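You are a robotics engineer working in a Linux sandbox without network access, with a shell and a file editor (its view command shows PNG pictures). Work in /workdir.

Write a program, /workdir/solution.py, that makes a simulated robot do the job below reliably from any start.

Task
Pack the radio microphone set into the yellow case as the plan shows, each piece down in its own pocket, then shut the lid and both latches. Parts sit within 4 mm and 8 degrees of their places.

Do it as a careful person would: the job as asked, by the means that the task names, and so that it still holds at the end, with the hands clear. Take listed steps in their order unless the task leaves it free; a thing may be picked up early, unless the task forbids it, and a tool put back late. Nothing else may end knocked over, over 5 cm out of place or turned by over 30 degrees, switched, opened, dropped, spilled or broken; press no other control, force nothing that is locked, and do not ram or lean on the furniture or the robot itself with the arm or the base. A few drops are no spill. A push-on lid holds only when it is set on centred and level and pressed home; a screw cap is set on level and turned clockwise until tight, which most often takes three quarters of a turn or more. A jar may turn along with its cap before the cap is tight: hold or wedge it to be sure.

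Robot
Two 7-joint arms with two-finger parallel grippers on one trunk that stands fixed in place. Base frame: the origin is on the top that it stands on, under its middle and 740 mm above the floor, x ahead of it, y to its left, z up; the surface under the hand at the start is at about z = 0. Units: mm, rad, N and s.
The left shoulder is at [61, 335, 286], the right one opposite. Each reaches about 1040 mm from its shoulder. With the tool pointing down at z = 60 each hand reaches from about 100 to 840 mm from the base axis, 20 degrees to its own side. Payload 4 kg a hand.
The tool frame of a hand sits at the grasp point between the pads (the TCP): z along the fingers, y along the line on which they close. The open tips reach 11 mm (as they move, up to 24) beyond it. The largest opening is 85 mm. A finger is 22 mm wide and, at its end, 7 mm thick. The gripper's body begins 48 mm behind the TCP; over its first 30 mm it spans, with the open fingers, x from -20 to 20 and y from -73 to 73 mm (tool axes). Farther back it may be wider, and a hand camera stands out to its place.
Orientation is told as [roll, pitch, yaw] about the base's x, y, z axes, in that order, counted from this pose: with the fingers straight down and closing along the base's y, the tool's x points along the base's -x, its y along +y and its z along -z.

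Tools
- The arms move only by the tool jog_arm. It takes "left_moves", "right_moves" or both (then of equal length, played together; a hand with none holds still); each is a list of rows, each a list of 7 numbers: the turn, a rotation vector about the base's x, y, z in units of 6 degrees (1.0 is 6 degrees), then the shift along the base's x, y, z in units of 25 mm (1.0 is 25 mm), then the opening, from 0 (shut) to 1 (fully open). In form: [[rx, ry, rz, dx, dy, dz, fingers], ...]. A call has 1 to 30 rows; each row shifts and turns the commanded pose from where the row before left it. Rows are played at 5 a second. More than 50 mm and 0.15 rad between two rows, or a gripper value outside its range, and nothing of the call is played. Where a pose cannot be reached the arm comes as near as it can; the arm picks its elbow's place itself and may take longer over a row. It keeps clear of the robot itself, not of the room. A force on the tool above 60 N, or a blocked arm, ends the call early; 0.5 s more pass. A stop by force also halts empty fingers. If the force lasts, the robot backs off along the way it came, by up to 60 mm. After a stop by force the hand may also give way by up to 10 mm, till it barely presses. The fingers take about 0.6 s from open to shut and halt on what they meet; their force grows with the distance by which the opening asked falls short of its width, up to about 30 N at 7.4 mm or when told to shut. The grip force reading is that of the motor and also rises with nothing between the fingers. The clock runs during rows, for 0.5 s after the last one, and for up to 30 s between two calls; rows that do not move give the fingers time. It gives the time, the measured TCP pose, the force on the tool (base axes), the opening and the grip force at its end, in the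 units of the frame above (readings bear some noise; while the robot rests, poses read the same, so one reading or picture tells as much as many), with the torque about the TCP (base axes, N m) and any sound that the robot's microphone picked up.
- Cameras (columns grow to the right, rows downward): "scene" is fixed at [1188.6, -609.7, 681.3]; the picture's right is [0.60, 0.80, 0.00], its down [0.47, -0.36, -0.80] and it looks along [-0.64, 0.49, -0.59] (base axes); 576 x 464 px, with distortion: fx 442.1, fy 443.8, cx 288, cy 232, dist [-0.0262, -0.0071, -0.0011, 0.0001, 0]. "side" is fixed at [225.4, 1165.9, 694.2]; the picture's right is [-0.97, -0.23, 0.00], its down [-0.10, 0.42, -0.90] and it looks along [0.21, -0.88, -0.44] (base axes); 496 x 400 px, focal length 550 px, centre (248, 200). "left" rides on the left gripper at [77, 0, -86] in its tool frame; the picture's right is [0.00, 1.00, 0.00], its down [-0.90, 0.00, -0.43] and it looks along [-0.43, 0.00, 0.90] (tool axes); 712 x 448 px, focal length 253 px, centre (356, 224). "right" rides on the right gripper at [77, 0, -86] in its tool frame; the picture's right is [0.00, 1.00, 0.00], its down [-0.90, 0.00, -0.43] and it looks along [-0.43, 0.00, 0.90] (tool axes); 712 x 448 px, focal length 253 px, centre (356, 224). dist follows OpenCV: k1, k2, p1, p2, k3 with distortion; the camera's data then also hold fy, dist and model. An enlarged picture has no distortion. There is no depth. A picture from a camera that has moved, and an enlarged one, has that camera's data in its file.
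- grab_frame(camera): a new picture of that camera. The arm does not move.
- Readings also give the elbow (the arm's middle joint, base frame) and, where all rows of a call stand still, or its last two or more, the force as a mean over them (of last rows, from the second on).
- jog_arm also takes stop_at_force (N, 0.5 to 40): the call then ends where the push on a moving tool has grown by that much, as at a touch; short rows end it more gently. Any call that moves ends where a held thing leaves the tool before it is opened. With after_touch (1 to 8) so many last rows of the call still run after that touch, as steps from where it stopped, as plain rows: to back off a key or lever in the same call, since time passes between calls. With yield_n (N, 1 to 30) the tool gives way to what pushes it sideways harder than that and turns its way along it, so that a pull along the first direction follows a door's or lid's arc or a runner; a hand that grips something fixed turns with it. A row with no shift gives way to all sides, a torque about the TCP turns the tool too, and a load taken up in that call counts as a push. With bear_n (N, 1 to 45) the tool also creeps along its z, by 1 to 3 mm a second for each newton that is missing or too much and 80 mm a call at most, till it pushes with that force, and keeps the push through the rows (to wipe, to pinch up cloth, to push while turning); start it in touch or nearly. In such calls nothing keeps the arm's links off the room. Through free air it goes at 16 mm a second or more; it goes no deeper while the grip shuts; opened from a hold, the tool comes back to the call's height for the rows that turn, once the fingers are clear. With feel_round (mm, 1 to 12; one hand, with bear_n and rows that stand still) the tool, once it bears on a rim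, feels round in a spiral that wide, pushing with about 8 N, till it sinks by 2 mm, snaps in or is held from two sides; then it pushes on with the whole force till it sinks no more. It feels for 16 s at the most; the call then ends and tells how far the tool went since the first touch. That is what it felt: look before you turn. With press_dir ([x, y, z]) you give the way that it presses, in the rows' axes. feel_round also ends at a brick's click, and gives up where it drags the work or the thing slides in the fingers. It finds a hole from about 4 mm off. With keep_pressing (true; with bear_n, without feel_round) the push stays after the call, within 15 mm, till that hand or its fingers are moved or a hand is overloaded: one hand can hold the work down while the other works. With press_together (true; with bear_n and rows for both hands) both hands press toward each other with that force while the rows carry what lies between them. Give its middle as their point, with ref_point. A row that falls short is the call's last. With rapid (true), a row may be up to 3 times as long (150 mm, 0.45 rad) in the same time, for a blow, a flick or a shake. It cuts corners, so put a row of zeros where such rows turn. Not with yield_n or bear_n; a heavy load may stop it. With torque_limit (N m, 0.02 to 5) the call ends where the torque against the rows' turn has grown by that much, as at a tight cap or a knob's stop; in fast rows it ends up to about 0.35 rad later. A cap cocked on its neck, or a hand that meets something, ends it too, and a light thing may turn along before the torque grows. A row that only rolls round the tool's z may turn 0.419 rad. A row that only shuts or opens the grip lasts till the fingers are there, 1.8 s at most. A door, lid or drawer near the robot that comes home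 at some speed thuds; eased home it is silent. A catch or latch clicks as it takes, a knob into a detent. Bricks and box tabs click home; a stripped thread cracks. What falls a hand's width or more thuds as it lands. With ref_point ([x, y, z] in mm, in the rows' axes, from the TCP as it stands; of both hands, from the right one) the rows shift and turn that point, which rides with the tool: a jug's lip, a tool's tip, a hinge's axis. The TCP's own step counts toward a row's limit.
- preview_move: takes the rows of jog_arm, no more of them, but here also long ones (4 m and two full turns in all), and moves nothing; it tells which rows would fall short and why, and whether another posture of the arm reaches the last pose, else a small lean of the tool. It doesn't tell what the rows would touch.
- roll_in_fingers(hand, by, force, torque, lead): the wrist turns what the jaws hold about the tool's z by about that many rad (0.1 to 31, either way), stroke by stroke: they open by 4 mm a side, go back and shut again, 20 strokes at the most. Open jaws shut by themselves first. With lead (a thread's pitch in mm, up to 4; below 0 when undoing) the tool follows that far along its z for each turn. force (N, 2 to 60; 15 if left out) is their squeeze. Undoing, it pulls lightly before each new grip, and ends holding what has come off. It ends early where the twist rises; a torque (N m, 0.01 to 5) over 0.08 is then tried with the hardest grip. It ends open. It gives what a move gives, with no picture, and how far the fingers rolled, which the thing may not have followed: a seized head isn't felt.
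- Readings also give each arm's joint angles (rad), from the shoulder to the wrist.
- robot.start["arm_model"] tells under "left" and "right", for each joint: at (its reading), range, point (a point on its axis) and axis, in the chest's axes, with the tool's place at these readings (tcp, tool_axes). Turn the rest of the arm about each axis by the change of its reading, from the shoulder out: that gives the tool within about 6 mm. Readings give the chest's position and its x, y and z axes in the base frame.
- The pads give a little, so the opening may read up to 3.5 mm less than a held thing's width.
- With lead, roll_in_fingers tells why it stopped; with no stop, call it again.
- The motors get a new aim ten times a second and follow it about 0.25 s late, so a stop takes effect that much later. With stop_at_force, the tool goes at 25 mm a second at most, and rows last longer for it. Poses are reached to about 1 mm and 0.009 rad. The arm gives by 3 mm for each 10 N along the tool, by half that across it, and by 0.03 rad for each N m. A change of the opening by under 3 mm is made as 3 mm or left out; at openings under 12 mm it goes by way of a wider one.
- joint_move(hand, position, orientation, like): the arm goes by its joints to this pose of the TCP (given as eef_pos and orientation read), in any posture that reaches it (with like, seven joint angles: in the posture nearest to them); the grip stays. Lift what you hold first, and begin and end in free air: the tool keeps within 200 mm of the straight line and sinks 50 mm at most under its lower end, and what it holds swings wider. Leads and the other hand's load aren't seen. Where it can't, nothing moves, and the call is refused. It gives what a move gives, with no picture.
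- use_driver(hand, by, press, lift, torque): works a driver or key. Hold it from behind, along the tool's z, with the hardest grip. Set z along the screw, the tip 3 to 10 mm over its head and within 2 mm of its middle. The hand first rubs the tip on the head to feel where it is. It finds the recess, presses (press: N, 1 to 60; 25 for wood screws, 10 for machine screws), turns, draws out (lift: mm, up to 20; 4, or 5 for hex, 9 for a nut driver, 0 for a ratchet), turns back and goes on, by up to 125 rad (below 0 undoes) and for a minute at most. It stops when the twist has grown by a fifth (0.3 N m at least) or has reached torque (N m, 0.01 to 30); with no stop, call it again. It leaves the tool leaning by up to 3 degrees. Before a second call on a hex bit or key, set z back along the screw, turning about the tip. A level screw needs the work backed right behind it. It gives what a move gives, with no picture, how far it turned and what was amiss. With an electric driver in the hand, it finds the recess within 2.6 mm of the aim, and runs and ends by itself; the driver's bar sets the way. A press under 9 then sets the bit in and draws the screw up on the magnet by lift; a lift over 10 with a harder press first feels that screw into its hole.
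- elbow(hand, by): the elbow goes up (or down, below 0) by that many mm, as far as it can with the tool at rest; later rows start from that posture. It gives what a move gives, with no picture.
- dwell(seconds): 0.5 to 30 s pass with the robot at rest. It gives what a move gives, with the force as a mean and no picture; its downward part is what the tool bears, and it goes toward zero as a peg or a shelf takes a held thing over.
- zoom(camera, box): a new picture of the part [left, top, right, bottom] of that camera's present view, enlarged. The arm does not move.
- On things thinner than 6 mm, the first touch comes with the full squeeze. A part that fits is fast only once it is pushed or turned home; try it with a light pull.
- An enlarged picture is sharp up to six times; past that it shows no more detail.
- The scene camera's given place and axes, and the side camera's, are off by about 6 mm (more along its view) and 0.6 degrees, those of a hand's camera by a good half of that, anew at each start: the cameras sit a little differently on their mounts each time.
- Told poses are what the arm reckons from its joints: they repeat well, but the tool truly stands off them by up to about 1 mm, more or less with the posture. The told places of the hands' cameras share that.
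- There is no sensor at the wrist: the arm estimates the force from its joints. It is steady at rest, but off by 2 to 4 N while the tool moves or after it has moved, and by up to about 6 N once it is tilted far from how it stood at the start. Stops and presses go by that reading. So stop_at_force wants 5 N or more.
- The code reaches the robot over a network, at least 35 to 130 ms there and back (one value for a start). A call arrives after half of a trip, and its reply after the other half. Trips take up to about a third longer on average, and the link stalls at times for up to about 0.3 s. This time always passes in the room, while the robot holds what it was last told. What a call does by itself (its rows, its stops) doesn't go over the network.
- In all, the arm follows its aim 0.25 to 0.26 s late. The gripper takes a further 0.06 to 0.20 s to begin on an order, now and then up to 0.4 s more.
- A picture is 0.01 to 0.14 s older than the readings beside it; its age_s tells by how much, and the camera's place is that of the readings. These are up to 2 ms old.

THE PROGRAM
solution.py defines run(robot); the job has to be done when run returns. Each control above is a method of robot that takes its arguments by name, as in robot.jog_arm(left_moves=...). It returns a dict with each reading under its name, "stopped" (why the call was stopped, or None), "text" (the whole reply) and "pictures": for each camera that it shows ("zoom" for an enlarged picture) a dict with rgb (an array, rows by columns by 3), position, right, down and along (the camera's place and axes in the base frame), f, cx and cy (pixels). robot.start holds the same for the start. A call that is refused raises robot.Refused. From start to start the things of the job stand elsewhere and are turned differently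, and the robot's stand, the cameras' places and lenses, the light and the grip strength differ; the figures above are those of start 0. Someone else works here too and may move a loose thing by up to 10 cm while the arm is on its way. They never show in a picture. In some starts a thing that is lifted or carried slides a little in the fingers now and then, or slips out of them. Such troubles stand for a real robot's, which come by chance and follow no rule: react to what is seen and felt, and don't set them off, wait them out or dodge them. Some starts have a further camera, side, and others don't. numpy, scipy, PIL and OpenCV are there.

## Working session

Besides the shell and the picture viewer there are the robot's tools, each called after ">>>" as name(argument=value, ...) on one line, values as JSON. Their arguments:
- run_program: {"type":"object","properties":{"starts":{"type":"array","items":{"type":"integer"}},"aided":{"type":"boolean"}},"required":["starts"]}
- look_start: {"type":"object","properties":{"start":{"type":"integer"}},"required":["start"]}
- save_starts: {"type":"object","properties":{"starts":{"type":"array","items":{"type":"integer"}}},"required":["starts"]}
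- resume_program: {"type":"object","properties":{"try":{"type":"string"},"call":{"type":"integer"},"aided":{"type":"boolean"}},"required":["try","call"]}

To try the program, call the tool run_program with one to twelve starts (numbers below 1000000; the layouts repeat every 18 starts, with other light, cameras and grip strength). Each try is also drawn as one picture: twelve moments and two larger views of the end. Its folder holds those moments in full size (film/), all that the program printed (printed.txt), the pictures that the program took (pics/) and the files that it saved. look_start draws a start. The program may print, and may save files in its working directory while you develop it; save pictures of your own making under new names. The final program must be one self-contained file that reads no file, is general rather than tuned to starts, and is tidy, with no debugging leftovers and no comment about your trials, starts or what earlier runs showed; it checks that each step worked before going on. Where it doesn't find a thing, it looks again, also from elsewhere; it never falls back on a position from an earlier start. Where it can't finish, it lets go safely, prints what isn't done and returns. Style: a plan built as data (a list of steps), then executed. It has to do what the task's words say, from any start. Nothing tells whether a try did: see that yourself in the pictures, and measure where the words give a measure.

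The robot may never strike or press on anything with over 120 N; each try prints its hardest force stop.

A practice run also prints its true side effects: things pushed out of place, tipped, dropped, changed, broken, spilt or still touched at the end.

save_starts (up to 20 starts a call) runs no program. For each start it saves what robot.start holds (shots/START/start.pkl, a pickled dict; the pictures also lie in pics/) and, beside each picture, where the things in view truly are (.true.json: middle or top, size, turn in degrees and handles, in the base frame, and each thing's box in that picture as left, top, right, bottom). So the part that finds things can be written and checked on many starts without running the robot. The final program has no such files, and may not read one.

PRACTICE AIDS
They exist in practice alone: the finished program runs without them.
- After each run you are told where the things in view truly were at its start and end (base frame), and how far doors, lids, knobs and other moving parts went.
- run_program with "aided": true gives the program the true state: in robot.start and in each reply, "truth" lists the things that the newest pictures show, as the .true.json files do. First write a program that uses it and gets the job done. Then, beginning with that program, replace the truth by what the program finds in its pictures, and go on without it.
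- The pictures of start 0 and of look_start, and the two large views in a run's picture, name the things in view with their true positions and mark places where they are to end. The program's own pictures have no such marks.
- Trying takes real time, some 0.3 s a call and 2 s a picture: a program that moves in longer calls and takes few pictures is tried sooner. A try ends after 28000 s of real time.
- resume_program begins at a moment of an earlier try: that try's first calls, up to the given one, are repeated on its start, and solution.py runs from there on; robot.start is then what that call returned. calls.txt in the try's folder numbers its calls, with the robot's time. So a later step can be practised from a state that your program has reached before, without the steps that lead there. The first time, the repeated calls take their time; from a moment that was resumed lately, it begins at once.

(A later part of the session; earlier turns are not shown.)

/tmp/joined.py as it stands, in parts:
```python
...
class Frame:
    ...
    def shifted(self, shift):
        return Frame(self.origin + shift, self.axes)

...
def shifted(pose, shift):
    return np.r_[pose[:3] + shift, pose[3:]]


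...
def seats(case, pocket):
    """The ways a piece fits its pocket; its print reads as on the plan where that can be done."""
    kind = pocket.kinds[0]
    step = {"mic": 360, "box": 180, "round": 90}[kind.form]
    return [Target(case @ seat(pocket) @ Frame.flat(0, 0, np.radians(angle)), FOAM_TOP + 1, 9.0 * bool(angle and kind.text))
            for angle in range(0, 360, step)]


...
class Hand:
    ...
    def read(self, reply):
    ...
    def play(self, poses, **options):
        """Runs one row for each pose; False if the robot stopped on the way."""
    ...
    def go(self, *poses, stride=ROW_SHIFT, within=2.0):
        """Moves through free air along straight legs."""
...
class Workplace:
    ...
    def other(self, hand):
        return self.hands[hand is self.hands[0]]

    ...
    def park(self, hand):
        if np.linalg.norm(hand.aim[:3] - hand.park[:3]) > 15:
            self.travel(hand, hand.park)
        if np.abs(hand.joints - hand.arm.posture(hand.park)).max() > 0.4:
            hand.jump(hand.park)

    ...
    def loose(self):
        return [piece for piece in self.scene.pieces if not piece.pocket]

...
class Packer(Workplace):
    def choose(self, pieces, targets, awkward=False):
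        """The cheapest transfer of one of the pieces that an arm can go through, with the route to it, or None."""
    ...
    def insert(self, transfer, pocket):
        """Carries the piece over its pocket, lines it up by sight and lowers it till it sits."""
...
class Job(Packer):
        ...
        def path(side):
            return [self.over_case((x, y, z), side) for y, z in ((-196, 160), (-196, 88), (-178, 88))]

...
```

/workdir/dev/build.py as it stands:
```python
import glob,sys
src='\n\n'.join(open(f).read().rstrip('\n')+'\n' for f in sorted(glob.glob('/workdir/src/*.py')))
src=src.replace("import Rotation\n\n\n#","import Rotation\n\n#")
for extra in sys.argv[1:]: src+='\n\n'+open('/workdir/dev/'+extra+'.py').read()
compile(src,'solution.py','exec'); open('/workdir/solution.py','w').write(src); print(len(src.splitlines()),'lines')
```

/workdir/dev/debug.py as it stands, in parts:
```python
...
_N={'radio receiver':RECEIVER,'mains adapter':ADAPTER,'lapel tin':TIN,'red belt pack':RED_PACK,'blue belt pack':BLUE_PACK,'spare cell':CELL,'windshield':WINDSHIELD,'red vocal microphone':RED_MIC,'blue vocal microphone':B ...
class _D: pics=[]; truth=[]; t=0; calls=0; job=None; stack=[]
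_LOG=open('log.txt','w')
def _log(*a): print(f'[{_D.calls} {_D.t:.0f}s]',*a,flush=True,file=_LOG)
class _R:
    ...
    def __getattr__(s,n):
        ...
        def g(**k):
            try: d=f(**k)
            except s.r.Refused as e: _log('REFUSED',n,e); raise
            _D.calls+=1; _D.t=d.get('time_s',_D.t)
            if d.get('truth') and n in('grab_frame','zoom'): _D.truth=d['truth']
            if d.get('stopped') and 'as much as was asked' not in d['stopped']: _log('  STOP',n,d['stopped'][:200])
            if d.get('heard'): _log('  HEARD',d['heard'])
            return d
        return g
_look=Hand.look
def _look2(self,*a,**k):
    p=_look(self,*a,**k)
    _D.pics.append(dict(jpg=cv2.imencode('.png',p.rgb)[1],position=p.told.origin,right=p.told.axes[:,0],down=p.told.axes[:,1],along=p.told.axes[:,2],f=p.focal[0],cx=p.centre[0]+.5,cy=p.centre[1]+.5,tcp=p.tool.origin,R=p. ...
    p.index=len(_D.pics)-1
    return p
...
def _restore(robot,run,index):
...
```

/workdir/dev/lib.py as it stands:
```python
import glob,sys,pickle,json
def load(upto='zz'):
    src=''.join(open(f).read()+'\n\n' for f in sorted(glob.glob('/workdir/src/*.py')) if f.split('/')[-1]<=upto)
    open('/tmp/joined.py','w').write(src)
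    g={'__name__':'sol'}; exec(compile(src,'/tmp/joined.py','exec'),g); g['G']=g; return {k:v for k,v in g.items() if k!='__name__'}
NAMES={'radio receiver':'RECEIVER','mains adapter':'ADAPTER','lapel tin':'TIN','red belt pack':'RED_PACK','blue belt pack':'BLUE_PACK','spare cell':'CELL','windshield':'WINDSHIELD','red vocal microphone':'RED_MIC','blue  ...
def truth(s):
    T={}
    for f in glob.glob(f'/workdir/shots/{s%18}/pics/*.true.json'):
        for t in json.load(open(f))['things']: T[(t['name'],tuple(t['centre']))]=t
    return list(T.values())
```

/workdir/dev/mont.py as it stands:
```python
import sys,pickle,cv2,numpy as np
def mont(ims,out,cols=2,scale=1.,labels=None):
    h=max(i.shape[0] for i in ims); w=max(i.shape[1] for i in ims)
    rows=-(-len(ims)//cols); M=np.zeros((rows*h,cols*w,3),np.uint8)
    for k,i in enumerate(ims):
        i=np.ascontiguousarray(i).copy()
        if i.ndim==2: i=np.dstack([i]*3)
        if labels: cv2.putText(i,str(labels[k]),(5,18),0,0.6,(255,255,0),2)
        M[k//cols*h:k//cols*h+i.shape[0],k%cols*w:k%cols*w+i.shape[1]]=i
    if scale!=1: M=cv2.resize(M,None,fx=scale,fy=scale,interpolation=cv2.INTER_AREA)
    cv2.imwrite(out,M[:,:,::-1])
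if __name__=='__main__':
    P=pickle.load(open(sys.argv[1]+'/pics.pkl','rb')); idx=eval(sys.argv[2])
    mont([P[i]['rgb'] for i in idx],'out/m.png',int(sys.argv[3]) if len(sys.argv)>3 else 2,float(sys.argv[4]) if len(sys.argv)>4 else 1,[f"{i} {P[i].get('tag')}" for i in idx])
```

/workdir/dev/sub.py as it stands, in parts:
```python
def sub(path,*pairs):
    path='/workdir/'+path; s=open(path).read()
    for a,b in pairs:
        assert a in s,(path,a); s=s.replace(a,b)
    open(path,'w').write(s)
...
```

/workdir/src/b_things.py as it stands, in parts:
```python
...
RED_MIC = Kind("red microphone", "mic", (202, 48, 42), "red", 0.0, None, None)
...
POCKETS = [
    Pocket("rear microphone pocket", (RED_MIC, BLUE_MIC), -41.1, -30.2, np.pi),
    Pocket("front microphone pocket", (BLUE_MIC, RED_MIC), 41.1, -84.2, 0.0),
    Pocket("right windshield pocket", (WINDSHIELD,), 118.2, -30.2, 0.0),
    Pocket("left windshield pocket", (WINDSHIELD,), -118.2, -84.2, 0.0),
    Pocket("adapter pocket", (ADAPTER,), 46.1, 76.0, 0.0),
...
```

```bash
cd /workdir && cat src/e_pictures.py src/f_outlines.py
```

```text
# ---------------------------------------------------------------- pictures and edge fitting

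HUES = {"red": (1, 13), "orange": (27, 9), "gold": (42, 12), "yellow": (51, 9), "green": (130, 32), "blue": (219, 20)}
STRONG_EDGE = {"light": 0.22, "tint": 0.3}      # the step across an edge that counts in full


class Picture:
    """A picture with its camera; a hand's picture also knows where the fingers hide the view."""

    def __init__(self, shot, mount=None, tool=None, opening=None):
        self.rgb = shot["rgb"]
        self.told = Frame(shot["position"], np.c_[shot["right"], shot["down"], shot["along"]])
        self.mount, self.tool, self.opening = mount or Frame(), tool, opening
        self.focal = np.array([shot["f"], shot.get("fy") or shot["f"]], float)
        self.centre = np.array([shot["cx"], shot["cy"]], float) - 0.5
        self.distortion = shot.get("dist")
        self.size = np.array(self.rgb.shape[1::-1])
        self.cache = {}

    @property
    def camera(self):
        return self.told @ self.mount

    def pixels(self, seen):
        """Pixel positions of points in the camera's frame."""
        flat = np.clip(seen[..., :2] / np.maximum(seen[..., 2:], 1e-3), -20, 20)
        if self.distortion is not None:
            square = np.minimum((flat ** 2).sum(-1, keepdims=True), 2)
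            flat = flat * (1 + self.distortion[0] * square + self.distortion[1] * square ** 2)
        return flat * self.focal + self.centre

    def project(self, points):
        return self.pixels(self.camera.local(points))

    def on_level(self, pixels, height):
        """Where the rays through pixels meet a level plane."""
        camera = self.camera
        rays = np.c_[(np.atleast_2d(pixels) - self.centre) / self.focal, np.ones(len(np.atleast_2d(pixels)))] @ camera.axes.T
        return camera.origin + rays * (height - camera.origin[2]) / np.minimum(rays[:, 2:], -1e-3)

    def scale(self, point):
        """Pixels for each millimetre at a point."""
        return self.focal[0] / max(self.camera.local(point)[2], 20)

    def open_view(self):
        """1 where the picture shows the room, 0 at its border and where the hand is in the way."""
        if "open" not in self.cache:
            mask = np.zeros(self.rgb.shape[:2], np.uint8)
            mask[2:-2, 2:-2] = 1
            if self.tool is not None:
                spheres = hand_spheres(self.opening)
                seen = self.camera.local(self.tool(spheres[:, :3]))
                ring = np.array([(np.cos(a), np.sin(a), 0) for a in np.arange(10) * np.pi / 5])
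                for centre, radius in zip(seen, spheres[:, 3] + 2.2):
                    if centre[2] > radius + 5:
                        edge = centre + radius * ring @ rod("", (0, 0, 0), centre, 1).frame.axes.T
                        cv2.fillConvexPoly(mask, np.round(self.pixels(edge)).astype(np.int32), 0)
            self.cache["open"] = mask.astype(np.float32)
        return self.cache["open"]

    def colours(self):
        """The picture from 0 to 1, with the cast of the light taken out."""
        if "colours" not in self.cache:
            rgb = cv2.GaussianBlur(self.rgb.astype(np.float32) / 255, (0, 0), 0.7)
            some = rgb[::4, ::4].reshape(-1, 3)
            some = some[(some.max(1) > 0.18) & (some.max(1) < 0.97)]
            cast = np.ones(3, np.float32)
            for greyness in (0.6, 0.78):
                grey = some[(some / cast).min(1) > greyness * (some / cast).max(1)]
                if len(grey) > 300:
                    cast = np.median(grey / grey.mean(1, keepdims=True), axis=0)
            self.cache["colours"] = rgb / cast
        return self.cache["colours"]

    def channel(self, name):
        """The log of the brightness ("light"), or how strongly each pixel has one of HUES (0 to 1)."""
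        if name not in self.cache:
            rgb = self.colours()
            if name == "light":
                self.cache[name] = np.log(rgb.mean(2) + 0.05)
            else:
                if "hsv" not in self.cache:
                    self.cache["hsv"] = cv2.split(cv2.cvtColor(rgb, cv2.COLOR_RGB2HSV))
                hue, saturation, value = self.cache["hsv"]
                middle, spread = HUES[name]
                vivid = np.clip((saturation * value / (value + 0.04) - 0.12) / 0.45, 0, 1)
                self.cache[name] = vivid * np.exp(-0.5 * (((hue - middle + 180) % 360 - 180) / spread) ** 4)
        return self.cache[name]

    def slopes(self, name, blur):
        """A channel's gradient, scaled so that a strong edge gives 1 at any blur."""
        key = (name, round(blur, 1))
        if key not in self.cache:
            smooth = cv2.GaussianBlur(self.channel(name), (0, 0), blur)
            gain = np.float32(2.5 * np.hypot(blur, 1.1) / STRONG_EDGE.get(name, STRONG_EDGE["tint"]))
            self.cache[key] = np.dstack(np.gradient(smooth)[::-1]) * gain
        return self.cache[key]


def sample(image, pixels):
    """An image's values at pixel positions of any shape; 0 outside."""
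    flat = pixels.reshape(-1, 2).astype(np.float32)
    padded = np.resize(flat, (len(flat) // 256 + 1, 256, 2))
    values = cv2.remap(image, padded, None, cv2.INTER_LINEAR).reshape(-1, *image.shape[2:])
    return values[:len(flat)].reshape(*pixels.shape[:-1], *image.shape[2:])


# Points on an edge of a thing, the edge's direction, a direction to its outer side, the channel that shows it,
# and whether that channel is higher inside (1), lower inside (-1) or either (0).
Edge = namedtuple("Edge", "points along outward channel sense")
# A thing in a picture: edges(eye) lists its edges as seen from a point in its frame, and place(change) is its
# frame in the camera's after a change of the fitted values.
Sight = namedtuple("Sight", "picture edges place blockers")
Fit = namedtuple("Fit", "change support count")


def traced(picture, edges, frame, blockers):
    """Those points of edges that are in view, with their pixels and outward normals; frame is in the camera's."""
    for edge in edges:
        seen = frame(edge.points)
        pixels = picture.pixels(seen)
        normals = unit(picture.pixels(frame(edge.points + edge.along)) - pixels)[:, ::-1] * (1, -1)
        normals *= np.sign(((picture.pixels(frame(edge.points + edge.outward)) - pixels) * normals).sum(1, keepdims=True))
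        shown = (seen[:, 2] > 15) & (sample(picture.open_view(), pixels) > 0.99)
        if blockers is not None and shown.any():
            shown[shown] = ~blockers.hide(picture.camera.origin, picture.camera(seen[shown]))
        if shown.any():
            yield edge, edge.points[shown], pixels[shown], normals[shown]


def response(picture, edge, pixels, normals, blur):
    """How well the picture shows an edge at these pixels."""
    fall = -(sample(picture.slopes(edge.channel, blur), pixels) * normals).sum(-1)
    return fall * edge.sense if edge.sense else np.abs(fall)


def search(picture, edges, frames, reach, step, blockers=None):
    """(score, frame) for the level shift of each frame that best lays a thing's edges on the picture's."""
    offsets = np.arange(-reach, reach + 1e-6, step)
    shifts = np.array([(x, y, 0) for x in offsets for y in offsets])
    camera, found = picture.camera, []
    blur = np.clip(0.5 * step * picture.scale(frames[0].origin), 1, 8)
    for frame in frames:
        total, count = np.zeros(len(shifts)), 0
        local = camera.inverse() @ frame
        for edge, points, _, normals in traced(picture, edges(frame.local(camera.origin)), local, blockers):
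            pixels = picture.pixels(local(points) + (shifts @ camera.axes)[:, None])
            total += np.tanh(np.maximum(response(picture, edge, pixels, normals, blur), 0)).sum(1)
            count += len(points)
        best = np.argmax(total)
        found.append((total[best] / (count + 8), frame.shifted(shifts[best])))
    return sorted(found, key=lambda pair: -pair[0])


def locate(pictures, marks, around, reach, step=8.0):
    """(score, frame) of the level placement at which the pictures best show a thing's (hues, points, weight) marks."""
    margin = int(max(np.linalg.norm(points[:, :2], axis=1).max() for _, points, _ in marks) / step) + 1
    count = int(reach / step)
    axis = step * np.arange(-count - margin, count + margin + 1)
    x, y = np.meshgrid(axis + around[0], axis + around[1], indexing="ij")
    yaws = np.radians(np.arange(0, 360, 3))
    side = 2 * count + 1
    scores = np.zeros((len(yaws), side, side), np.float32)
    for hues, points, weight in marks:
        layers = [np.dstack([cv2.GaussianBlur(sum(map(p.channel, hues)), (0, 0), 1), np.ones_like(p.open_view())]) * p.open_view()[..., None]
                  for p in pictures]
        for height in np.unique(points[:, 2]):
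            level = np.dstack([x, y, np.full_like(x, height)])
            total = sum(sample(layer, picture.project(level)) for picture, layer in zip(pictures, layers))
            plan = total[..., 0] / np.maximum(total[..., 1], 1) * weight / len(points)
            for score, yaw in zip(scores, yaws):
                for i, j, _ in np.round(points[points[:, 2] == height] @ turn(yaw=yaw).T / step).astype(int) + margin:
                    score += plan[i:i + side, j:j + side]
    k, i, j = np.unravel_index(np.argmax(scores), scores.shape)
    return scores[k, i, j], Frame.flat(x[i + margin, 0], y[0, j + margin], yaws[k])


def edge_offsets(picture, edge, pixels, normals, reach):
    """How far along its normal each point finds its edge, and how clearly."""
    steps = np.arange(-reach - 1.5, reach + 1.51, 0.5)
    line = pixels[:, None] + steps[:, None] * normals[:, None]
    sideways = 1.5 * normals[:, None, ::-1] * (1, -1)
    strength = sum(response(picture, edge, line + side * sideways, normals[:, None], 0.7) for side in (-1, 0, 1)) / 3
    peaks = (strength >= np.roll(strength, 1, 1)) & (strength > np.roll(strength, -1, 1)) & (np.abs(steps) <= reach)
    merit = np.where(peaks, np.sqrt(np.maximum(strength, 0)) * np.exp(-0.5 * (steps / reach) ** 2), 0)
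    best, rows = np.argmax(merit, axis=1), np.arange(len(pixels))
    clear = np.where(merit[rows, best] > 0, np.clip(strength[rows, best], 0, 1), 0)
    colours = sum(sample(picture.colours(), line + side * sideways) for side in (-1, 0, 1))
    strength = np.linalg.norm(np.gradient(colours, axis=1), axis=2)
    best = np.clip(np.argmax(strength * (np.abs(steps - steps[best, None]) <= 2), axis=1), 1, len(steps) - 2)
    before, peak, after = (strength[rows, best + i] for i in (-1, 0, 1))
    between_steps = np.clip(0.5 * (after - before) / np.maximum(2 * peak - before - after, 1e-6), -1, 1)
    return steps[best] + 0.5 * between_steps, clear


def fit(sights, spread, reaches=(3.0, 2.0, 1.2, 1.0)):
    """The change, with the given prior spread, that lays edges on their pictures; reaches are in mm."""
    spread = np.array(spread, float)
    change, support, count = np.zeros(len(spread)), 0.0, 0
    for reach in reaches:
        slopes, offsets, weights, tolerances = [], [], [], []
        for picture, edges, place, blockers in sights:
            frame = place(change)
            nudged = [place(change + 1e-3 * step) for step in np.diag(spread)]
            for edge, points, pixels, normals in traced(picture, edges(frame.inverse().origin), frame, blockers):
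                scale = picture.focal[0] / np.median(frame(points)[:, 2])
                width = max(reach * scale, 2.5)
                offset, clear = edge_offsets(picture, edge, pixels, normals, width)
                slopes.append(np.array([((picture.pixels(other(points)) - pixels) * normals).sum(1) * 1e3 for other in nudged]).T)
                offsets.append(offset)
                weights.append(np.where(clear > 0.2, clear, 0))
                tolerances.append(np.full(len(points), max(0.3 * width, 0.9)))
        if not slopes:
            return Fit(change, 0.0, 0)
        slopes, offsets, weights, tolerances = map(np.concatenate, (slopes, offsets, weights, tolerances))
        trust = min(1.0, 40 * len(sights) / len(offsets))
        step = np.zeros(len(spread))
        for _ in range(6):
            left = (offsets - slopes @ step) / tolerances
            weighted = slopes * (trust * weights / tolerances ** 2 / (1 + left ** 2) ** 1.5)[:, None]
            step = np.linalg.solve(weighted.T @ slopes + np.eye(len(spread)), weighted.T @ offsets - change / spread)
        change = change + step * spread
        count = len(offsets)
        support = np.mean((weights > 0) & (np.abs(offsets - slopes @ step) < 2 * tolerances))
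    return Fit(change, support, count)


def nudge(change):
    """A small motion from three shifts and a rotation vector."""
    return Frame(change[:3], spin(change[3:]))


def refine(picture, edges, frame, spread, blockers=None, **options):
    """A thing's frame fitted to one picture, and the fit; spread is about its own axes (shifts, then turns)."""
    local = picture.camera.inverse() @ frame
    found = fit([Sight(picture, edges, lambda change: local @ nudge(change), blockers)], np.maximum(spread, 1e-6), **options)
    return frame @ nudge(found.change), found
# ---------------------------------------------------------------- how the things look

def loop_edge(corners, channel, sense, spacing=3.0, trim=1.2):
    """Points along a closed convex loop, clear of the corners of its longer sides."""
    corners = np.array(corners, float)
    points, along = [], []
    for a, b in zip(corners, np.roll(corners, -1, axis=0)):
        length = np.linalg.norm(b - a)
        if length > 1:
            count = max(int((length - 2 * trim) / spacing), 1)
            points.append(a + np.outer(trim + (np.arange(count) + 0.5) / count * (length - 2 * trim), (b - a) / length))
            along.append(np.tile((b - a) / length, (count, 1)))
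    points = np.concatenate(points)
    return Edge(points, np.concatenate(along), unit(points - corners.mean(0)), channel, sense)


def only(edge, keep, **changes):
    return edge._replace(points=edge.points[keep], along=edge.along[keep], outward=edge.outward[keep], **changes)


def silhouette(vertices, eye, channel, sense, spacing=3.0):
    """The outline of a convex body."""
    seen = rod("", eye, vertices.mean(0), 1).frame.axes.T @ (vertices - eye).T
    hull = cv2.convexHull((1000 * seen[:2] / np.maximum(seen[2], 1)).T.astype(np.float32).copy(), returnPoints=False)
    return loop_edge(vertices[hull.ravel()], channel, sense, spacing)


def oblong(x, y, z, length, width):
    return np.array([(x + sx * length / 2, y + sy * width / 2, z) for sx, sy in ((-1, -1), (1, -1), (1, 1), (-1, 1))])


def circle(x, y, z, radius, count=40):
    angles = np.arange(count) * 2 * np.pi / count
    return np.c_[x + radius * np.cos(angles), y + radius * np.sin(angles), np.full(count, z)]


def bevelled(half, bevel):
    return np.array([np.multiply(signs, half - bevel * (np.arange(3) != axis))
                     for signs in itertools.product((-1, 1), repeat=3) for axis in range(3)])


def lathed(profile):
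    """Vertices of a body of revolution from (z, radius) pairs."""
    return np.concatenate([circle(0, 0, z, radius) for z, radius in profile])


WINDSHIELD_SHAPE = lathed([(-30, 18.9), (-27, 21), (11, 21), (21.8, 18), (28.3, 10.6), (30, 0.5)])
TIN_SHAPE = lathed([(-26, 20.5), (18, 21), (26, 21)])
MIC_BODY = lathed([(-82.3, MIC_RADIUS), (49, MIC_RADIUS)])[:, [2, 0, 1]]
MIC_TAIL = lathed([(-101, MIC_RADIUS), (-82.3, MIC_RADIUS)])[:, [2, 0, 1]]
MIC_HEAD = lathed([(61, 20), (84, 20), (93.5, 17), (99.5, 10), (101, 0.5)])[:, [2, 0, 1]]
MIC_RING = np.concatenate([circle(0, 0, x, 24, 6) for x in (49, 61)])[:, [2, 0, 1]]


def mic_edges(kind, eye):
    body = silhouette(MIC_BODY, eye, kind.tint, 1)
    clear = ~Solids([rod("", (49, 0, 0), (61, 0, 0), 21)]).hide(eye, body.points, spare=0.5)
    edges = [only(body, clear & (np.abs(body.along[:, 0]) > 0.9))]
    for x, side in ((-82.3, -1), (49, 1)):
        rim = loop_edge(circle(0, 0, x, MIC_RADIUS)[:, [2, 0, 1]], kind.tint, 1)
        facing = (unit(eye - rim.points) * rim.outward).sum(1) > 0.25
        if side < 0 or eye[0] < 47:
            edges.append(only(rim._replace(outward=np.tile([side, 0.0, 0.0], (len(rim.points), 1))), facing))
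    if eye[0] > 51:
        ring = loop_edge(MIC_RING[:6], kind.tint, -1, spacing=2.0)
        reach = (ring.points - eye) * ((ring.points[:, 2:] - 12) / (eye[2] - ring.points[:, 2:])) + ring.points
        edges.append(only(ring, (ring.points[:, 2] > 12) & (np.abs(reach[:, 1]) < 9)))
    ring, tail, head = (silhouette(shape, eye, "light", sense, 2.0) for shape, sense in ((MIC_RING, -1), (MIC_TAIL, -1), (MIC_HEAD, 0)))
    return edges + [only(ring, np.abs(ring.points[:, 1]) > 19), only(tail, tail.points[:, 0] < -85), only(head, head.points[:, 0] > 86)]


def piece_edges(kind):
    """A function that lists a piece's edges as seen from a point in its frame."""
    half = np.array(kind.size) / 2

    def edges(eye):
        if kind.form == "mic":
            return mic_edges(kind, eye)
        if kind is WINDSHIELD:
            return [silhouette(WINDSHIELD_SHAPE, eye, kind.tint, 1)]
        if kind is TIN:
            body = silhouette(TIN_SHAPE, eye, kind.tint, 1)
            out = [only(body, body.points[:, 2] < 14), loop_edge(circle(0, 0, half[2], 21), "light", 0)]
        elif kind.tint == "pale":
            out = [silhouette(bevelled(half, kind.bevel), eye, "light", 0)]
        else:
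            out = [silhouette(bevelled(half, kind.bevel), eye, kind.tint, 1)]
        if unit(eye - half * UP)[2] > 0.3:
            if kind.label:
                label = oblong(0, 0, half[2] + 0.2, *kind.label)
                out.append(loop_edge(label, *((kind.tint, -1) if kind.tint in HUES and kind is not TIN else ("light", 1))))
            if kind is RECEIVER:
                out += [loop_edge(circle(x, 0, half[2] + 0.5, 6, 14), "gold", 1) for x in (-54, 54)]
        return out

    return edges


def pocket_rims(pocket):
    """The upper edge of a pocket, in the case frame."""
    kind, frame = pocket.kinds[0], Frame.flat(pocket.x, pocket.y, pocket.yaw, FOAM_TOP)
    if kind.form == "round":
        return [loop_edge(frame(circle(0, 0, 0, kind.size[0] / 2 + 1.5, 32)), "light", 0)]
    if kind.form == "box":
        return [loop_edge(frame(oblong(0, 0, 0, kind.size[0] + 3, kind.size[1] + 3)), "light", 0, 4.0, 2.5)]
    rims = [loop_edge(frame(oblong(x, 0, 0, length, width)), "light", 0, 5.0, 2.5) for x, length, width in ((-27, 152, 33), (76, 54, 51))]
    return [only(rim, np.abs(frame.local(rim.points)[:, 0] - 49) > 1) for rim in rims]


def joined(edges):
    return Edge(*(np.concatenate([edge[i] for edge in edges]) for i in range(3)), edges[0].channel, edges[0].sense)


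def steepness(edge, eye):
    """Above 0 where the inner face of a wall that hangs from an edge shows."""
    inward = np.cross(edge.along, UP)
    inward *= -np.sign((inward * edge.outward).sum(1, keepdims=True))
    return ((eye - edge.points) * inward).sum(1) / np.maximum(eye[2] - edge.points[:, 2], 1)


def open_case_edges(empty):
    """A function that lists the edges of the open case's tray with these pockets empty."""
    rims = joined([rim for pocket in empty for rim in pocket_rims(pocket)]) if empty else None
    foot = loop_edge(oblong(0, 0, FOAM_TOP, 314.6, 234.8), "yellow", -1, 5.0, 6)
    crown = loop_edge(oblong(0, 0, RIM - 1, 317, 236.5), "yellow", -1, 5.0, 6)

    def edges(eye):
        out = [only(foot, steepness(foot, eye) > 0.03), only(crown, steepness(crown, eye) < -0.03)]
        if rims:
            slope = steepness(rims, eye)
            out += [only(rims, slope > 0.12, sense=-1), only(rims, slope < -0.02, sense=1)]
        return out

    return edges


def shut_case_edges(eye):
    """The outline of the shut case, but for its front and back, where latches, tab and hinges stand out."""
    outline = silhouette(bevelled(np.array([165, 125, 55.0]), 3.0) + 55 * UP, eye, "yellow", 1, 6.0)
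    x, y, _ = np.abs(outline.points.T)
    return [only(outline, (y < 115) | (x > 135) | (outline.points[:, 2] > 100) & (x > 40))]


def case_marks():
    """The open case: a yellow rim on tray and lid, and none inside them or round the tray."""
    def ring(length, width, z):
        return loop_edge(oblong(0, 0, z, length, width), None, 0, 30.0).points

    lid = lid_frame(LID_OPEN)
    crest = lid([(x, -250, z) for x in np.linspace(-150, 150, 7) for z in (6, 40)])
    return [(["yellow"], ring(323, 243, RIM), 1.0), (["yellow"], crest.round(), 0.3),
            (["yellow"], ring(275, 195, RIM), -0.7), (["yellow"], ring(375, 295, 0), -0.3)]


def patch(pocket):
    """Points on the plan's drawing of a piece, clear of its print."""
    length, width = (120, 26) if pocket.kinds[0].form == "mic" else np.multiply(pocket.kinds[0].size[:2], 0.85)
    points = [(x * length / 2 - 22 * (pocket.kinds[0].form == "mic"), y * 0.8 * width / 2, 0) for x in (-0.7, 0, 0.7) for y in (-1, 1)]
    return on_sheet(Frame.flat(pocket.x, pocket.y, pocket.yaw)(points))


def board_marks():
    """The plan: coloured patches on a dark ground."""
    def patches(tint):
        return np.concatenate([patch(pocket) for pocket in POCKETS if pocket.kinds[0].tint in tint]).round()

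    ground = on_sheet([(x, y, 0) for x in np.linspace(-135, 135, 7) for y in (-57, 0, 44)]).round()
    return [(["red", "blue"], patches(("red", "blue")), 0.5), (["orange"], patches(("orange",)), 0.3),
            (["green"], patches(("green",)), 0.2), (list(HUES), ground, -0.5)]


def sheet_edges(_):
    """The plan's yellow frame and coloured bars."""
    return [loop_edge(on_sheet(oblong(0, 0, 0, 314, 234)), "yellow", -1, 10.0, 10),
            *(loop_edge(on_sheet(circle(pocket.x, pocket.y, 0, 21.5, 16)), "orange", 1) for pocket in POCKETS if WINDSHIELD in pocket.kinds)]
```

```bash
cd /workdir && cat src/g_finding.py; cat dev/vis.py dev/show.py dev/sub.py; cat runs/011_start4/log.txt | tail -70 | cut -c1-200
```

```text
# ---------------------------------------------------------------- finding things in pictures

Match = namedtuple("Match", "score frame shown")
GOOD, SURE, LIKELY = 0.65, 0.5, 0.35    # scores of a match that is exact, that is believed, and that is worth a closer look


def hints(picture, tint):
    """Points over the table at which the picture shows a patch of this tint that could be a piece."""
    light = picture.channel("light")
    if tint == "pale":
        width = int(80 * picture.scale(picture.on_level(picture.centre, 35)[0])) | 1
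        raised = cv2.morphologyEx(light, cv2.MORPH_TOPHAT, np.ones((width, width), np.uint8))
        grey = picture.colours().min(2) > 0.7 * picture.colours().max(2)
        masks = [grey & (raised > level) for level in (0.9, 0.6, 0.4, 0.27, 0.17)]
    else:
        masks = [picture.channel(tint) > 0.35]
    points = []
    for mask in masks:
        mask = cv2.morphologyEx((mask * picture.open_view()).astype(np.uint8), cv2.MORPH_CLOSE, np.ones((3, 3), np.uint8))
        count, labels, stats, centres = cv2.connectedComponentsWithStats(mask)
        for index in range(1, count):
            point = picture.on_level(centres[index], 55 if tint == "pale" else 30)[0]
            scale, (width, height, area) = picture.scale(point), stats[index, 2:]
            if area < max(130 * scale ** 2, 14, 0.2 * width * height) or max(width, height) > 220 * scale:
                continue
            if tint == "pale":
                gap = cv2.distanceTransform((labels != index).astype(np.uint8), cv2.DIST_L2, 3)
                if np.median(light[gap == 0]) - np.percentile(light[(gap > 2) & (gap < 4 + 18 * scale)], 88) < 0.1:
                    continue
            if unit(picture.camera.origin - point)[2] > 0.45 and all(np.linalg.norm(point - other) > 14 for other in points):
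                points.append(point)
    return points


def rests(kind, fallen):
    """The frames in which a piece can rest on level ground at the origin: the right way up, or fallen over."""
    length, width, height = kind.size
    if not fallen:
        ways = [(on_table(kind, 0, 0, 0), {"mic": 360, "box": 180, "round": 180 if kind.label else 1}[kind.form])]
    elif kind.form == "mic":
        ways = []
    else:
        ways = [(Frame((0, 0, length / 2), turn(pitch=np.pi / 2)), 360), (Frame((0, 0, height / 2), turn(roll=np.pi)), 180)]
        ways += [(Frame((0, 0, width / 2), turn(roll=np.pi / 2)), 360)] * (kind.form == "box")
    step = min(12.0, 800 / length)
    return [Frame.flat(0, 0, yaw) @ frame for frame, span in ways for yaw in np.radians(np.arange(0, span, step))]


def judge(picture, edges, frame, blockers):
    """How well the picture shows a thing at a frame, and what share of its edges is in view."""
    listed = edges(frame.local(picture.camera.origin))
    count = sum(len(points) for _, points, _, _ in traced(picture, listed, picture.camera.inverse() @ frame, blockers))
    return Match(search(picture, edges, [frame], 0, 1.0, blockers)[0][0], frame, count / sum(len(edge.points) for edge in listed))


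def settle(picture, kind, frame, blockers, spread=(4, 4, 0, 0, 0, 0.12)):
    """A piece's frame fitted to the picture; spread is along and about the base's axes."""
    edges, camera = piece_edges(kind), picture.camera.inverse()

    def moved(change):
        return Frame(frame.origin + change[:3], spin(change[3:]) @ frame.axes)

    found = moved(fit([Sight(picture, edges, lambda change: camera @ moved(change), blockers)], np.maximum(spread, 1e-6)).change)
    return judge(picture, edges, found, blockers)


def match(picture, kind, near, reach, blockers, fallen=False, ground=0.0):
    """The best match for a piece of this kind near a point."""
    frames = [frame.shifted((*near[:2], ground)) for frame in rests(kind, fallen)]
    step = max(3.0, reach / 6, 2 / picture.scale(near))
    found = search(picture, piece_edges(kind), frames, reach, step, blockers)[:4] if frames else []
    return max((settle(picture, kind, frame, blockers) for _, frame in found), key=lambda m: m.score, default=Match(0.0, None, 0.0))


def ink(image):
    """The print in a picture of a label, cropped and at a standard size, with mean 0 and norm 1."""
    rows, columns = (np.flatnonzero(np.sort(image, axis=axis).take(-2, axis=axis) > 0.45 * image.max()) for axis in (1, 0))
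    if min(len(rows), len(columns)) < 4:
        return np.zeros((16, 64))
    image = cv2.resize(image[rows[0]:rows[-1] + 1, columns[0]:columns[-1] + 1], (64, 16), interpolation=cv2.INTER_AREA)
    image = cv2.GaussianBlur(image, (0, 0), 1.3)
    return (image - image.mean()) / max(np.linalg.norm(image - image.mean()), 1e-6)


def read_label(picture, kind, frame):
    """How well a piece's print matches as the frame stands, and turned half round."""
    length, width = np.subtract(kind.label or (58, 20), 2.5)
    x, y = np.meshgrid(np.arange(-length / 2, length / 2, 0.25), np.arange(width / 2, -width / 2, -0.25))
    face = sample(picture.colours(), picture.project(frame(np.dstack([x, y, np.full_like(x, kind.size[2] / 2)])))).max(2)
    seen = ink(np.maximum(np.percentile(face, 75) - face, 0))
    sheet = Image.new("L", (400, 80))
    ImageDraw.Draw(sheet).text((10, 5), kind.text, 255, ImageFont.load_default(48), stroke_width=1)
    printed = ink(np.asarray(sheet, np.float32))
    return (seen * printed).sum(), (seen[::-1, ::-1] * printed).sum()


def see_held(picture, kind, held):
    """How a piece lies in the fingers, as a match in the tool's frame; it may have slid between the pads."""
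    edges, camera = piece_edges(kind), picture.camera.inverse()
    soft = kind is WINDSHIELD
    tool = picture.tool @ Frame(axes=np.diag([1, min(picture.opening / kind.size[1], 1) if soft else 1, 1]))

    def fitted(start):
        sight = Sight(picture, edges, lambda change: camera @ tool @ nudge(change) @ start, None)
        frame = nudge(fit([sight], (3, 0.8, 2, 0.008, 0.008 if soft else 0.03, 0.008)).change) @ start
        return judge(picture, edges, tool @ frame, None)._replace(frame=frame)

    def merit(option):
        turned = Rotation.from_matrix(option.frame.axes @ held.axes.T).magnitude()
        return option.score - 0.004 * np.linalg.norm(option.frame.origin - held.origin) - (0.6 if soft else 0.2) * turned

    found = fitted(held)
    if found.score > GOOD:
        return found
    slid = [Frame((x, 0, z), turn(pitch=pitch)) @ held for pitch in np.radians(np.arange(-40, 41, 5))
            for x in range(-15, 16, 5) for z in range(-5, 26, 5)]
    rough = [Match(search(picture, edges, [tool @ frame], 0, 4.0)[0][0], frame, 1.0) for frame in slid]
    return max([found] + [fitted(option.frame) for option in sorted(rough, key=merit)[-5:]], key=merit)


def see_case(picture, case, empty, blockers):
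    """The open case's frame fitted to a picture, or None where the picture does not show it there."""
    frame, found = refine(picture, open_case_edges(empty), case, (5, 5, 0.7, 0.003, 0.003, 0.03), blockers, reaches=(5, 3, 2, 1.2, 1))
    return Frame.flat(*frame.origin[:2], frame.yaw) if found.count > 25 and found.support > 0.45 else None


def hunt_case(picture, near, reach, empty, blockers=None):
    """The open case's frame, wherever it stands within reach of a point, or None."""
    _, rough = locate([picture], case_marks(), near, reach)
    frames = [rough @ Frame.flat(0, 0, yaw) for yaw in np.radians(np.arange(-4, 4.1, 1))]
    return see_case(picture, search(picture, open_case_edges(empty), frames, 15, 3, blockers)[0][1], empty, blockers)


def calibrate(case, pictures):
    """The case's frame, each camera's true seat and the fit, from each hand's pictures of the empty case."""
    edges = open_case_edges(POCKETS)
    spread, sights = [8, 8, 0.03] + [3, 3, 4, 0.005, 0.005, 0.005] * len(pictures), []

    def sight(picture, mount, stray):
        def place(change):
            camera = picture.told.shifted(change[stray:stray + 3]) @ nudge(change[mount:mount + 6])
            return camera.inverse() @ case @ Frame.flat(*change[:3])
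        return Sight(picture, edges, place, None)

    for index, own in enumerate(pictures):
        for picture in own:
            sights.append(sight(picture, 3 + 6 * index, len(spread)))
            spread += [0.5, 0.5, 0.5]
    found = fit(sights, spread, (10, 7, 5, 3, 2, 1.2, 1))
    mounts = [nudge(found.change[3 + 6 * index:9 + 6 * index]) for index in range(len(pictures))]
    return case @ Frame.flat(*found.change[:3]), mounts, found
import sys; sys.path.insert(0,'/workdir/dev')
from lib import *
import time
globals().update(load())
from mont import mont
def pic(p,mount=None):
    return Picture(p,mount,Frame(p['tcp'],p['R']) if 'tcp' in p else None,p.get('opening'))
def overlay(P,edges,frame,blockers=None,im=None,reach=1.0):
    im=P.rgb.copy() if im is None else im; loc=P.camera.inverse()@frame
    for e,pts,px,n in traced(P,edges(loc.inverse().origin),loc,blockers):
        w=max(reach*P.focal[0]/np.median(loc(pts)[:,2]),2.5); o,c=edge_offsets(P,e,px,n,w)
        for u,oo,cc in zip(px,o,c): cv2.circle(im,tuple(np.round(u*16).astype(int)),20,(0,255,0) if cc>.2 and abs(oo)<max(.6*w,1.8) else (255,0,255),-1,cv2.LINE_AA,4)
    return im
def pics(run):
    import glob
    D=pickle.load(open(glob.glob(f'/workdir/runs/{run}')[0]+'/pics.pkl','rb'))
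    for d in D: d['rgb']=cv2.imdecode(d['jpg'],1)
    return D
def mpic(d): return pic(d,Frame(*d['mount']))
from vis import *
D=pics(sys.argv[1]); idx=eval(sys.argv[2])
mont([D[i]['rgb'] for i in idx],'/workdir/out/m.png',int(sys.argv[3]) if len(sys.argv)>3 else 3,float(sys.argv[4]) if len(sys.argv)>4 else .7,[f"{i} {D[i]['cam'][0]} {D[i]['tag']}" for i in idx])
def sub(path,*pairs):
    path='/workdir/'+path; s=open(path).read()
    for a,b in pairs:
        assert a in s,(path,a); s=s.replace(a,b)
    open(path,'w').write(s)
def cut(path,a,b,new):
    path='/workdir/'+path; s=open(path).read(); i=s.index(a); j=s.index(b,i) if b else len(s)
    open(path,'w').write(s[:i]+new+s[j:])
[71 141s] match   #43 mains adapter 0.35 [ -48. -120.   28.] err [  -7.5 -276.6   -0. ] -99.1 tilt 0 
[71 141s] read_label   [-0.07 -0.04] 
[72 141s] match   #44 receiver 0.42 [ -78. -132.   32.] err [-721.3  205.9    0. ] 9.2 tilt 0 
[72 141s] read_label   [ 0.09 -0.  ] 
[73 141s] match   #45 mains adapter 0.66 [-40. 156.  28.] err [ 0.  -1.2 -0. ] 180.0 tilt 0 
[73 141s] read_label   [-0.15  0.59] 
[74 141s] match   #46 receiver 0.34 [364. 189.  32.] err [-279.1  526.8   -0. ] 9.0 tilt 0 
[74 141s] read_label   [-0.03 -0.08] 
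[76 160s] visit right [ 216. -431.  304.] [5. 2.] share 0.12 
[78 160s] match   #48 windshield 0.89 [ 503. -359.   30.] err [ 0.3 -0.8 -0. ] 0.1 tilt 0 
[79 160s] match   #49 receiver 0.46 [ 397. -794.   32.] err [-246.  -455.8    0. ] -4.4 tilt 0 
[79 160s] read_label   [-0.1 -0.1] 
[82 181s] visit right [ 603. -459.  280.] [ 11. 299.] share 0.12 
[84 181s] match   #51 blue belt pack 0.91 [ 736. -272.   33.] err [ 0.1 -1.7 -0. ] -0.9 tilt 0 
[84 181s] read_label   [0.91 0.13] 
[85 181s] match   #52 receiver 0.77 [ 644. -339.   32.] err [ 0.6 -0.9 -0. ] -0.2 tilt 0 
[85 181s] read_label   [0.88 0.13] 
[85 181s] survey  cpu 44.8
[85 181s] survey  
[85 181s] choose red microphone left [ 766. -186.  110.] [  -0.   37. -225.] w30.0 twist 0.0 tcost 0.0 legs 1 
[90 200s] review   #53 True [('phone', '[ 0.6 -1.1  0. ] 0.0')] 
[93 205s] feel   short 2.5 [-1.3  0.3 -2.2] F [ 1.3 -0.3  2.6] 
[94 206s] fingers   0 -> 30.0 
[97 211s] see_held   #54 red microphone 0.68 shown 0.51 moved [1.6 0.6 2.1] [-0.1  1.3  0.1] err [ 0.7 -2.5 -1.5] 0.3 tilt 0 
[97 211s] follow_case   case [390.3 -94.8] 134.40 err [-0.7 -0.8] 0.4 
[101 215s] see_held   #55 red microphone 0.72 shown 0.51 moved [-0.  -0.1 -0.4] [-0.  -0.   0.1] err [ 1.3 -1.6 -1.1] 0.1 tilt 1 
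[101 215s] follow_case   case [390.3 -94.8] 134.41 err [-0.7 -0.8] 0.4 
[103 218s] feel   short 1.8 [ 0.6 -0.5  1.6] F [0.7 1.3 6. ] 
[106 221s] follow_case   case [390.3 -94.7] 134.35 err [-0.7 -0.7] 0.4 
[106 221s] sits   #56 True red microphone 0.68 shown 1.00 [-0.   2.3  0.6] seat-err [-1.3 -4.  -1.5] 0.4 tilt 15 
[106 221s] survey  
[106 221s] choose blue microphone left [319. 240. 111.] [  -0.  -14. -228.] w30.0 twist 0.0 tcost 0.0 legs 1 
[108 225s] review   #57 True [('phone', '[-0.4 -1.1 -0. ] -0.2')] 
[110 228s] feel   short 0.2 [-0.   0.1 -0.2] F [1.6 0.3 3.8] 
[111 230s] fingers   0 -> 30.0 
[114 234s] see_held   #58 blue microphone 0.81 shown 0.56 moved [0.3 0.5 0.9] [-0.1 -0.2 -0.1] err [-0.3 -0.4 -0.9] 0.4 tilt 0 
[114 234s] follow_case   case [390.4 -94.5] 134.37 err [-0.6 -0.5] 0.4 
[117 237s] see_held   #59 blue microphone 0.79 shown 0.55 moved [0.  0.1 0. ] [-0.  -0.  -0.1] err [-0.3 -0.7 -1.2] 0.4 tilt 0 
[117 237s] follow_case   case [390.2 -94.6] 134.33 err [-0.8 -0.6] 0.3 
[119 239s] feel   short 1.8 [0.7 0.  1.6] F [-1.1  1.9  5.1] 
[122 242s] follow_case   case [390.5 -94.5] 134.31 err [-0.5 -0.5] 0.3 
[122 242s] sits   #60 True blue microphone 0.85 shown 0.88 [-0.  -2.9  0. ] seat-err [-2.9 -2.3 -1.5] 0.3 tilt 11 
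[122 242s] survey  
[122 242s] choose windshield left [178. 162. 125.] [   0.   12. -391.] w42 twist 0.0 tcost 0.0 legs 1 cpu 4.0
[125 255s] review   #61 True [('hield', '[-0.6 -0.5 -0. ] 50.3')] 
[127 258s] feel   short 0.9 [ 0.4 -0.5 -0.6] F [ 1.9 -0.5  2.8] 
[132 273s] see_held   #62 windshield 0.75 shown 0.56 moved [-1.2  1.9  2. ] [-0.3  0.4 -0. ] err [-1.2 -1.7 -2.6] 50.4 tilt 0 
[132 273s] follow_case   case [390.8 -94.1] 134.31 err [-0.2 -0.1] 0.3 
[135 275s] see_held   #63 windshield 0.75 shown 0.56 moved [-0.   0.2  0. ] [-0.   0.8 -0. ] err [-1.5 -1.4 -2.4] 50.4 tilt 1 
[135 275s] follow_case   case [390.9 -94.3] 134.35 err [-0.1 -0.3] 0.4 
[137 278s] feel   short 0.6 [-0.2  0.1 -0.6] F [0.  2.3 2.3] 
[140 280s] follow_case   case [390.6 -94.1] 134.33 err [-0.4 -0.1] 0.3 
[140 280s] sits   #64 True windshield 0.82 shown 0.64 [-1.2 -0.3  1.6] seat-err [-1.4 -1.5 -1. ] 50.3 tilt 0 
[140 280s] survey  
[140 280s] choose windshield right [ 503. -359.  123.] [-0. -0. 91.] w42 twist 0.0 tcost 0.0 legs 4 cpu 2.0
[144 294s] review   #65 True [('hield', '[ 0.9 -0.4 -0. ] 0.3')] 
[146 298s] feel   short 1.9 [-0.2  1.4  1.4] F [2.8 1.3 1.5] 
[150 308s] see_held   #66 windshield 0.77 shown 0.69 moved [-9.5  0.1 14.8] [ 0.1 19.8 -0. ] err [ -7.5  -7.2 -13.2] 1.0 tilt 0 
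[150 308s] follow_case   case [391.4 -94.5] 134.22 err [ 0.4 -0.5] 0.2 
[153 312s] see_held   #67 windshield 0.82 shown 0.68 moved [-1.2  0.4  0.2] [ 0.  -0.1 -0.1] err [-11.2 -11.   -9.2] 0.9 tilt 20 
[153 312s] follow_case   case [391.9 -94.6] 134.41 err [ 0.9 -0.6] 0.4 
[156 315s]   STOP jog_arm stopped in row 5 (right hand): the held thing left the tool; the commanded pose is now the measured one
[156 315s] feel   short 6.4 [-0.1  0.1  6.4] F [2.2 0.1 5.5] 
[158 317s] see_held   #68 windshield 0.54 shown 0.73 moved [-24.9  -0.6  -0.2] [  0.  -19.7   0.1] err [-22.4 -21.5  -8.7] 7.3 tilt 4 
[158 317s] follow_case   case [392.1 -94.4] 134.29 err [ 1.1 -0.4] 0.3 
[160 321s] feel   short 8.1 [0.3 1.4 7.9] F [ 0.5 -0.6 -0.6] 
[162 323s] see_held   #69 windshield 0.42 shown 0.79 moved [ -0.3  -0.  -16.1] [  0.1 -14.8   0. ] err [-19.9 -20.1 -16.9] 7.2 tilt 8 
[162 323s] follow_case   case [392.  -94.3] 134.32 err [ 1.  -0.3] 0.3 
[162 323s] insert SETBACK the windshield has slid too far in the fingers
[162 323s] END cpu 62 pics 70
```

```bash
cd /workdir && ls runs/012_start4; tail -14 runs/012_start4/calls.txt | cut -c1-420; echo; sed -n '86,104p' runs/011_start4/calls.txt | cut -c1-300
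```

```text
calls.txt
film
film.png
log.txt
pics
pics.pkl
printed.txt
solution.py
start.pkl
83 181.4 s grab_frame
84 181.6 s zoom
85 182.8 s zoom
86 184.0 s dwell
87 190.7 s jog_arm
88 192.7 s jog_arm
89 199.2 s jog_arm
90 200.2 s jog_arm
91 200.3 s grab_frame
92 201.3 s jog_arm
93 202.1 s jog_arm
94 204.4 s jog_arm
95 206.2 s jog_arm
96 207.0 s jog_arm

86 189.8 s jog_arm
87 191.8 s jog_arm
88 198.5 s jog_arm
89 199.7 s jog_arm
90 199.7 s grab_frame
91 200.7 s jog_arm
92 202.2 s jog_arm
93 204.8 s jog_arm
94 206.0 s jog_arm
95 207.8 s jog_arm
96 211.3 s jog_arm
97 211.4 s grab_frame
98 212.3 s jog_arm
99 213.8 s jog_arm
100 215.2 s jog_arm
101 215.3 s grab_frame
102 216.2 s jog_arm
103 217.8 s jog_arm
104 219.7 s jog_arm
```

```bash
cd /workdir && python - <<'E'
import sys; sys.path.insert(0,'dev')
from sub import *
sub('dev/debug.py',("            if d.get('heard'): _log('  HEARD',d['heard'])\n","""            if d.get('heard'): _log('  HEARD',d['heard'])
            for sd in('left','right'):
                if sd+'_eef_pos' not in d: continue
                rows=k.get(sd+'_moves'); m=np.array(d[sd+'_eef_pos'])
                if rows is not None and sd in _D.cmd: _D.cmd[sd]=_D.cmd[sd]+25*np.array(rows)[:,3:6].sum(0)
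                if rows is not None or k.get('hand')==sd: print(_D.calls,f'{_D.t:.1f}',n,sd,len(rows or []),'pos',m,'err',(m-_D.cmd.get(sd,m)).round(1),'open',d[sd+'_opening'],'F',d[sd+'_contact_force'],{a:b for a,b in k.items() if 'moves' not in a and n=='jog_arm'},d.get('stopped'),_D.stack[-1:],file=_MV,flush=True)
                if sd not in _D.cmd or (d.get('stopped') and rows is not None) or k.get('hand')==sd: _D.cmd[sd]=m
"""),("class _D: pics=[];","class _D: cmd={}; pics=[];"),("_LOG=open('log.txt','w')","_LOG=open('log.txt','w'); _MV=open('moves.txt','w')"))
E
cat > dev/x2.py <<'E'
def run(robot):
    j=_restore(robot,'011_start4',52)
    pieces=[p for p in j.loose() if p.kind is RED_MIC]
    tr,route=j.choose(pieces,seats(j.scene.case.frame,POCKETS[0]))
    h=tr.hand; j.park(j.other(h)); h.go(*route.poses,within=50)
    def show(t):
        _log(t,(h.pose-h.aim)[:3].round(1),np.degrees((h.pose-h.aim)[3:]).round(2),h.joints)
    show('arrive')
    for _ in range(3): h.read(robot.dwell(seconds=.5)); show('dwell')
    base=h.aim
    for d in ((0,0,-30),(0,0,0),(0,0,-30),(0,0,-33),(0,0,-36),(0,0,-33),(-60,40,0),(-60,40,-30),(-60,40,0),(-150,100,60),(-150,100,30),(-150,100,60)):
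        h.go(shifted(base,d),within=50); show(f'go {d}')
        h.read(robot.dwell(seconds=.5)); show('  dwell')
        h.play([h.aim]); show('  still row')
E
python dev/build.py x2 debug
```

```text
2015 lines
```

>>> resume_program(try="011_start4", call=85, aided=true)

```text
start 4: the program ran to its end; ended at 237 s after 44 calls; force stops 0; side effects: none; picture: runs/013_start4/film.png
truly, at the start (base frame, mm): yellow case middle [391.0, -94.0, 31.0], turned 134.0 degrees; radio receiver middle [643.0, -338.0, 32.0], turned 126.0 degrees; mains adapter middle [-40.0, 157.0, 28.0], turned -146.0 degrees; lapel tin middle [146.0, -9.0, 26.0], turned 7.0 degrees; red belt pack middle [234.0, 83.0, 33.0], turned 49.0 degrees; blue belt pack middle [736.0, -270.0, 33.0], turned 108.0 degrees; spare cell middle [636.0, -83.0, 29.0], turned -63.0 degrees; spare cell middle [100.0, 135.0, 29.0], turned 142.0 degrees; windshield middle [503.0, -358.0, 30.0], turned 1.0 degrees; windshield middle [176.0, 164.0, 30.0], turned -52.0 degrees; red vocal microphone middle [761.0, -183.0, 19.0], turned -45.0 degrees; blue vocal microphone middle [323.0, 233.0, 19.0], turned 132.0 degrees; yellow case lid middle [260.0, -221.0, 183.0], turned to 100.0 degrees (shut 0.0, open 100.0); yellow case right latch middle [442.0, 96.0, 23.0], turned to 70.0 degrees (shut 0.0, open 70.0); yellow case left latch middle [582.0, -47.0, 23.0], turned to 70.0 degrees (shut 0.0, open 70.0); packing plan middle [442.0, -584.0, 133.0], turned 137.0 degrees
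truly, at the end (base frame, mm): yellow case middle [391.0, -94.0, 31.0], turned 134.0 degrees; radio receiver middle [643.0, -338.0, 32.0], turned 126.0 degrees; mains adapter middle [-40.0, 157.0, 28.0], turned -146.0 degrees; lapel tin middle [146.0, -9.0, 26.0], turned 7.0 degrees; red belt pack middle [234.0, 83.0, 33.0], turned 49.0 degrees; blue belt pack middle [736.0, -270.0, 33.0], turned 108.0 degrees; spare cell middle [636.0, -83.0, 29.0], turned -63.0 degrees; spare cell middle [100.0, 135.0, 29.0], turned 142.0 degrees; windshield middle [503.0, -358.0, 30.0], turned 1.0 degrees; windshield middle [176.0, 164.0, 30.0], turned -52.0 degrees; red vocal microphone middle [761.0, -183.0, 19.0], turned -45.0 degrees; blue vocal microphone middle [323.0, 233.0, 19.0], turned 132.0 degrees; yellow case left latch middle [582.0, -47.0, 23.0], turned to 70.0 degrees (shut 0.0, open 70.0); yellow case right latch middle [442.0, 96.0, 23.0], turned to 70.0 degrees (shut 0.0, open 70.0); packing plan middle [442.0, -584.0, 133.0], turned 137.0 degrees; yellow case lid middle [260.0, -221.0, 183.0], turned to 100.0 degrees (shut 0.0, open 100.0)
truly, parts that move: yellow case lid turns from 0 (shut) to 100 (open) degrees: 100 at the start, 100 to 100 on the way, 100 at the end; yellow case right latch turns from 0 (shut) to 70 (open) degrees: 70 at the start, 70 to 70 on the way, 70 at the end; yellow case left latch turns from 0 (shut) to 70 (open) degrees: 70 at the start, 70 to 70 on the way, 70 at the end
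```

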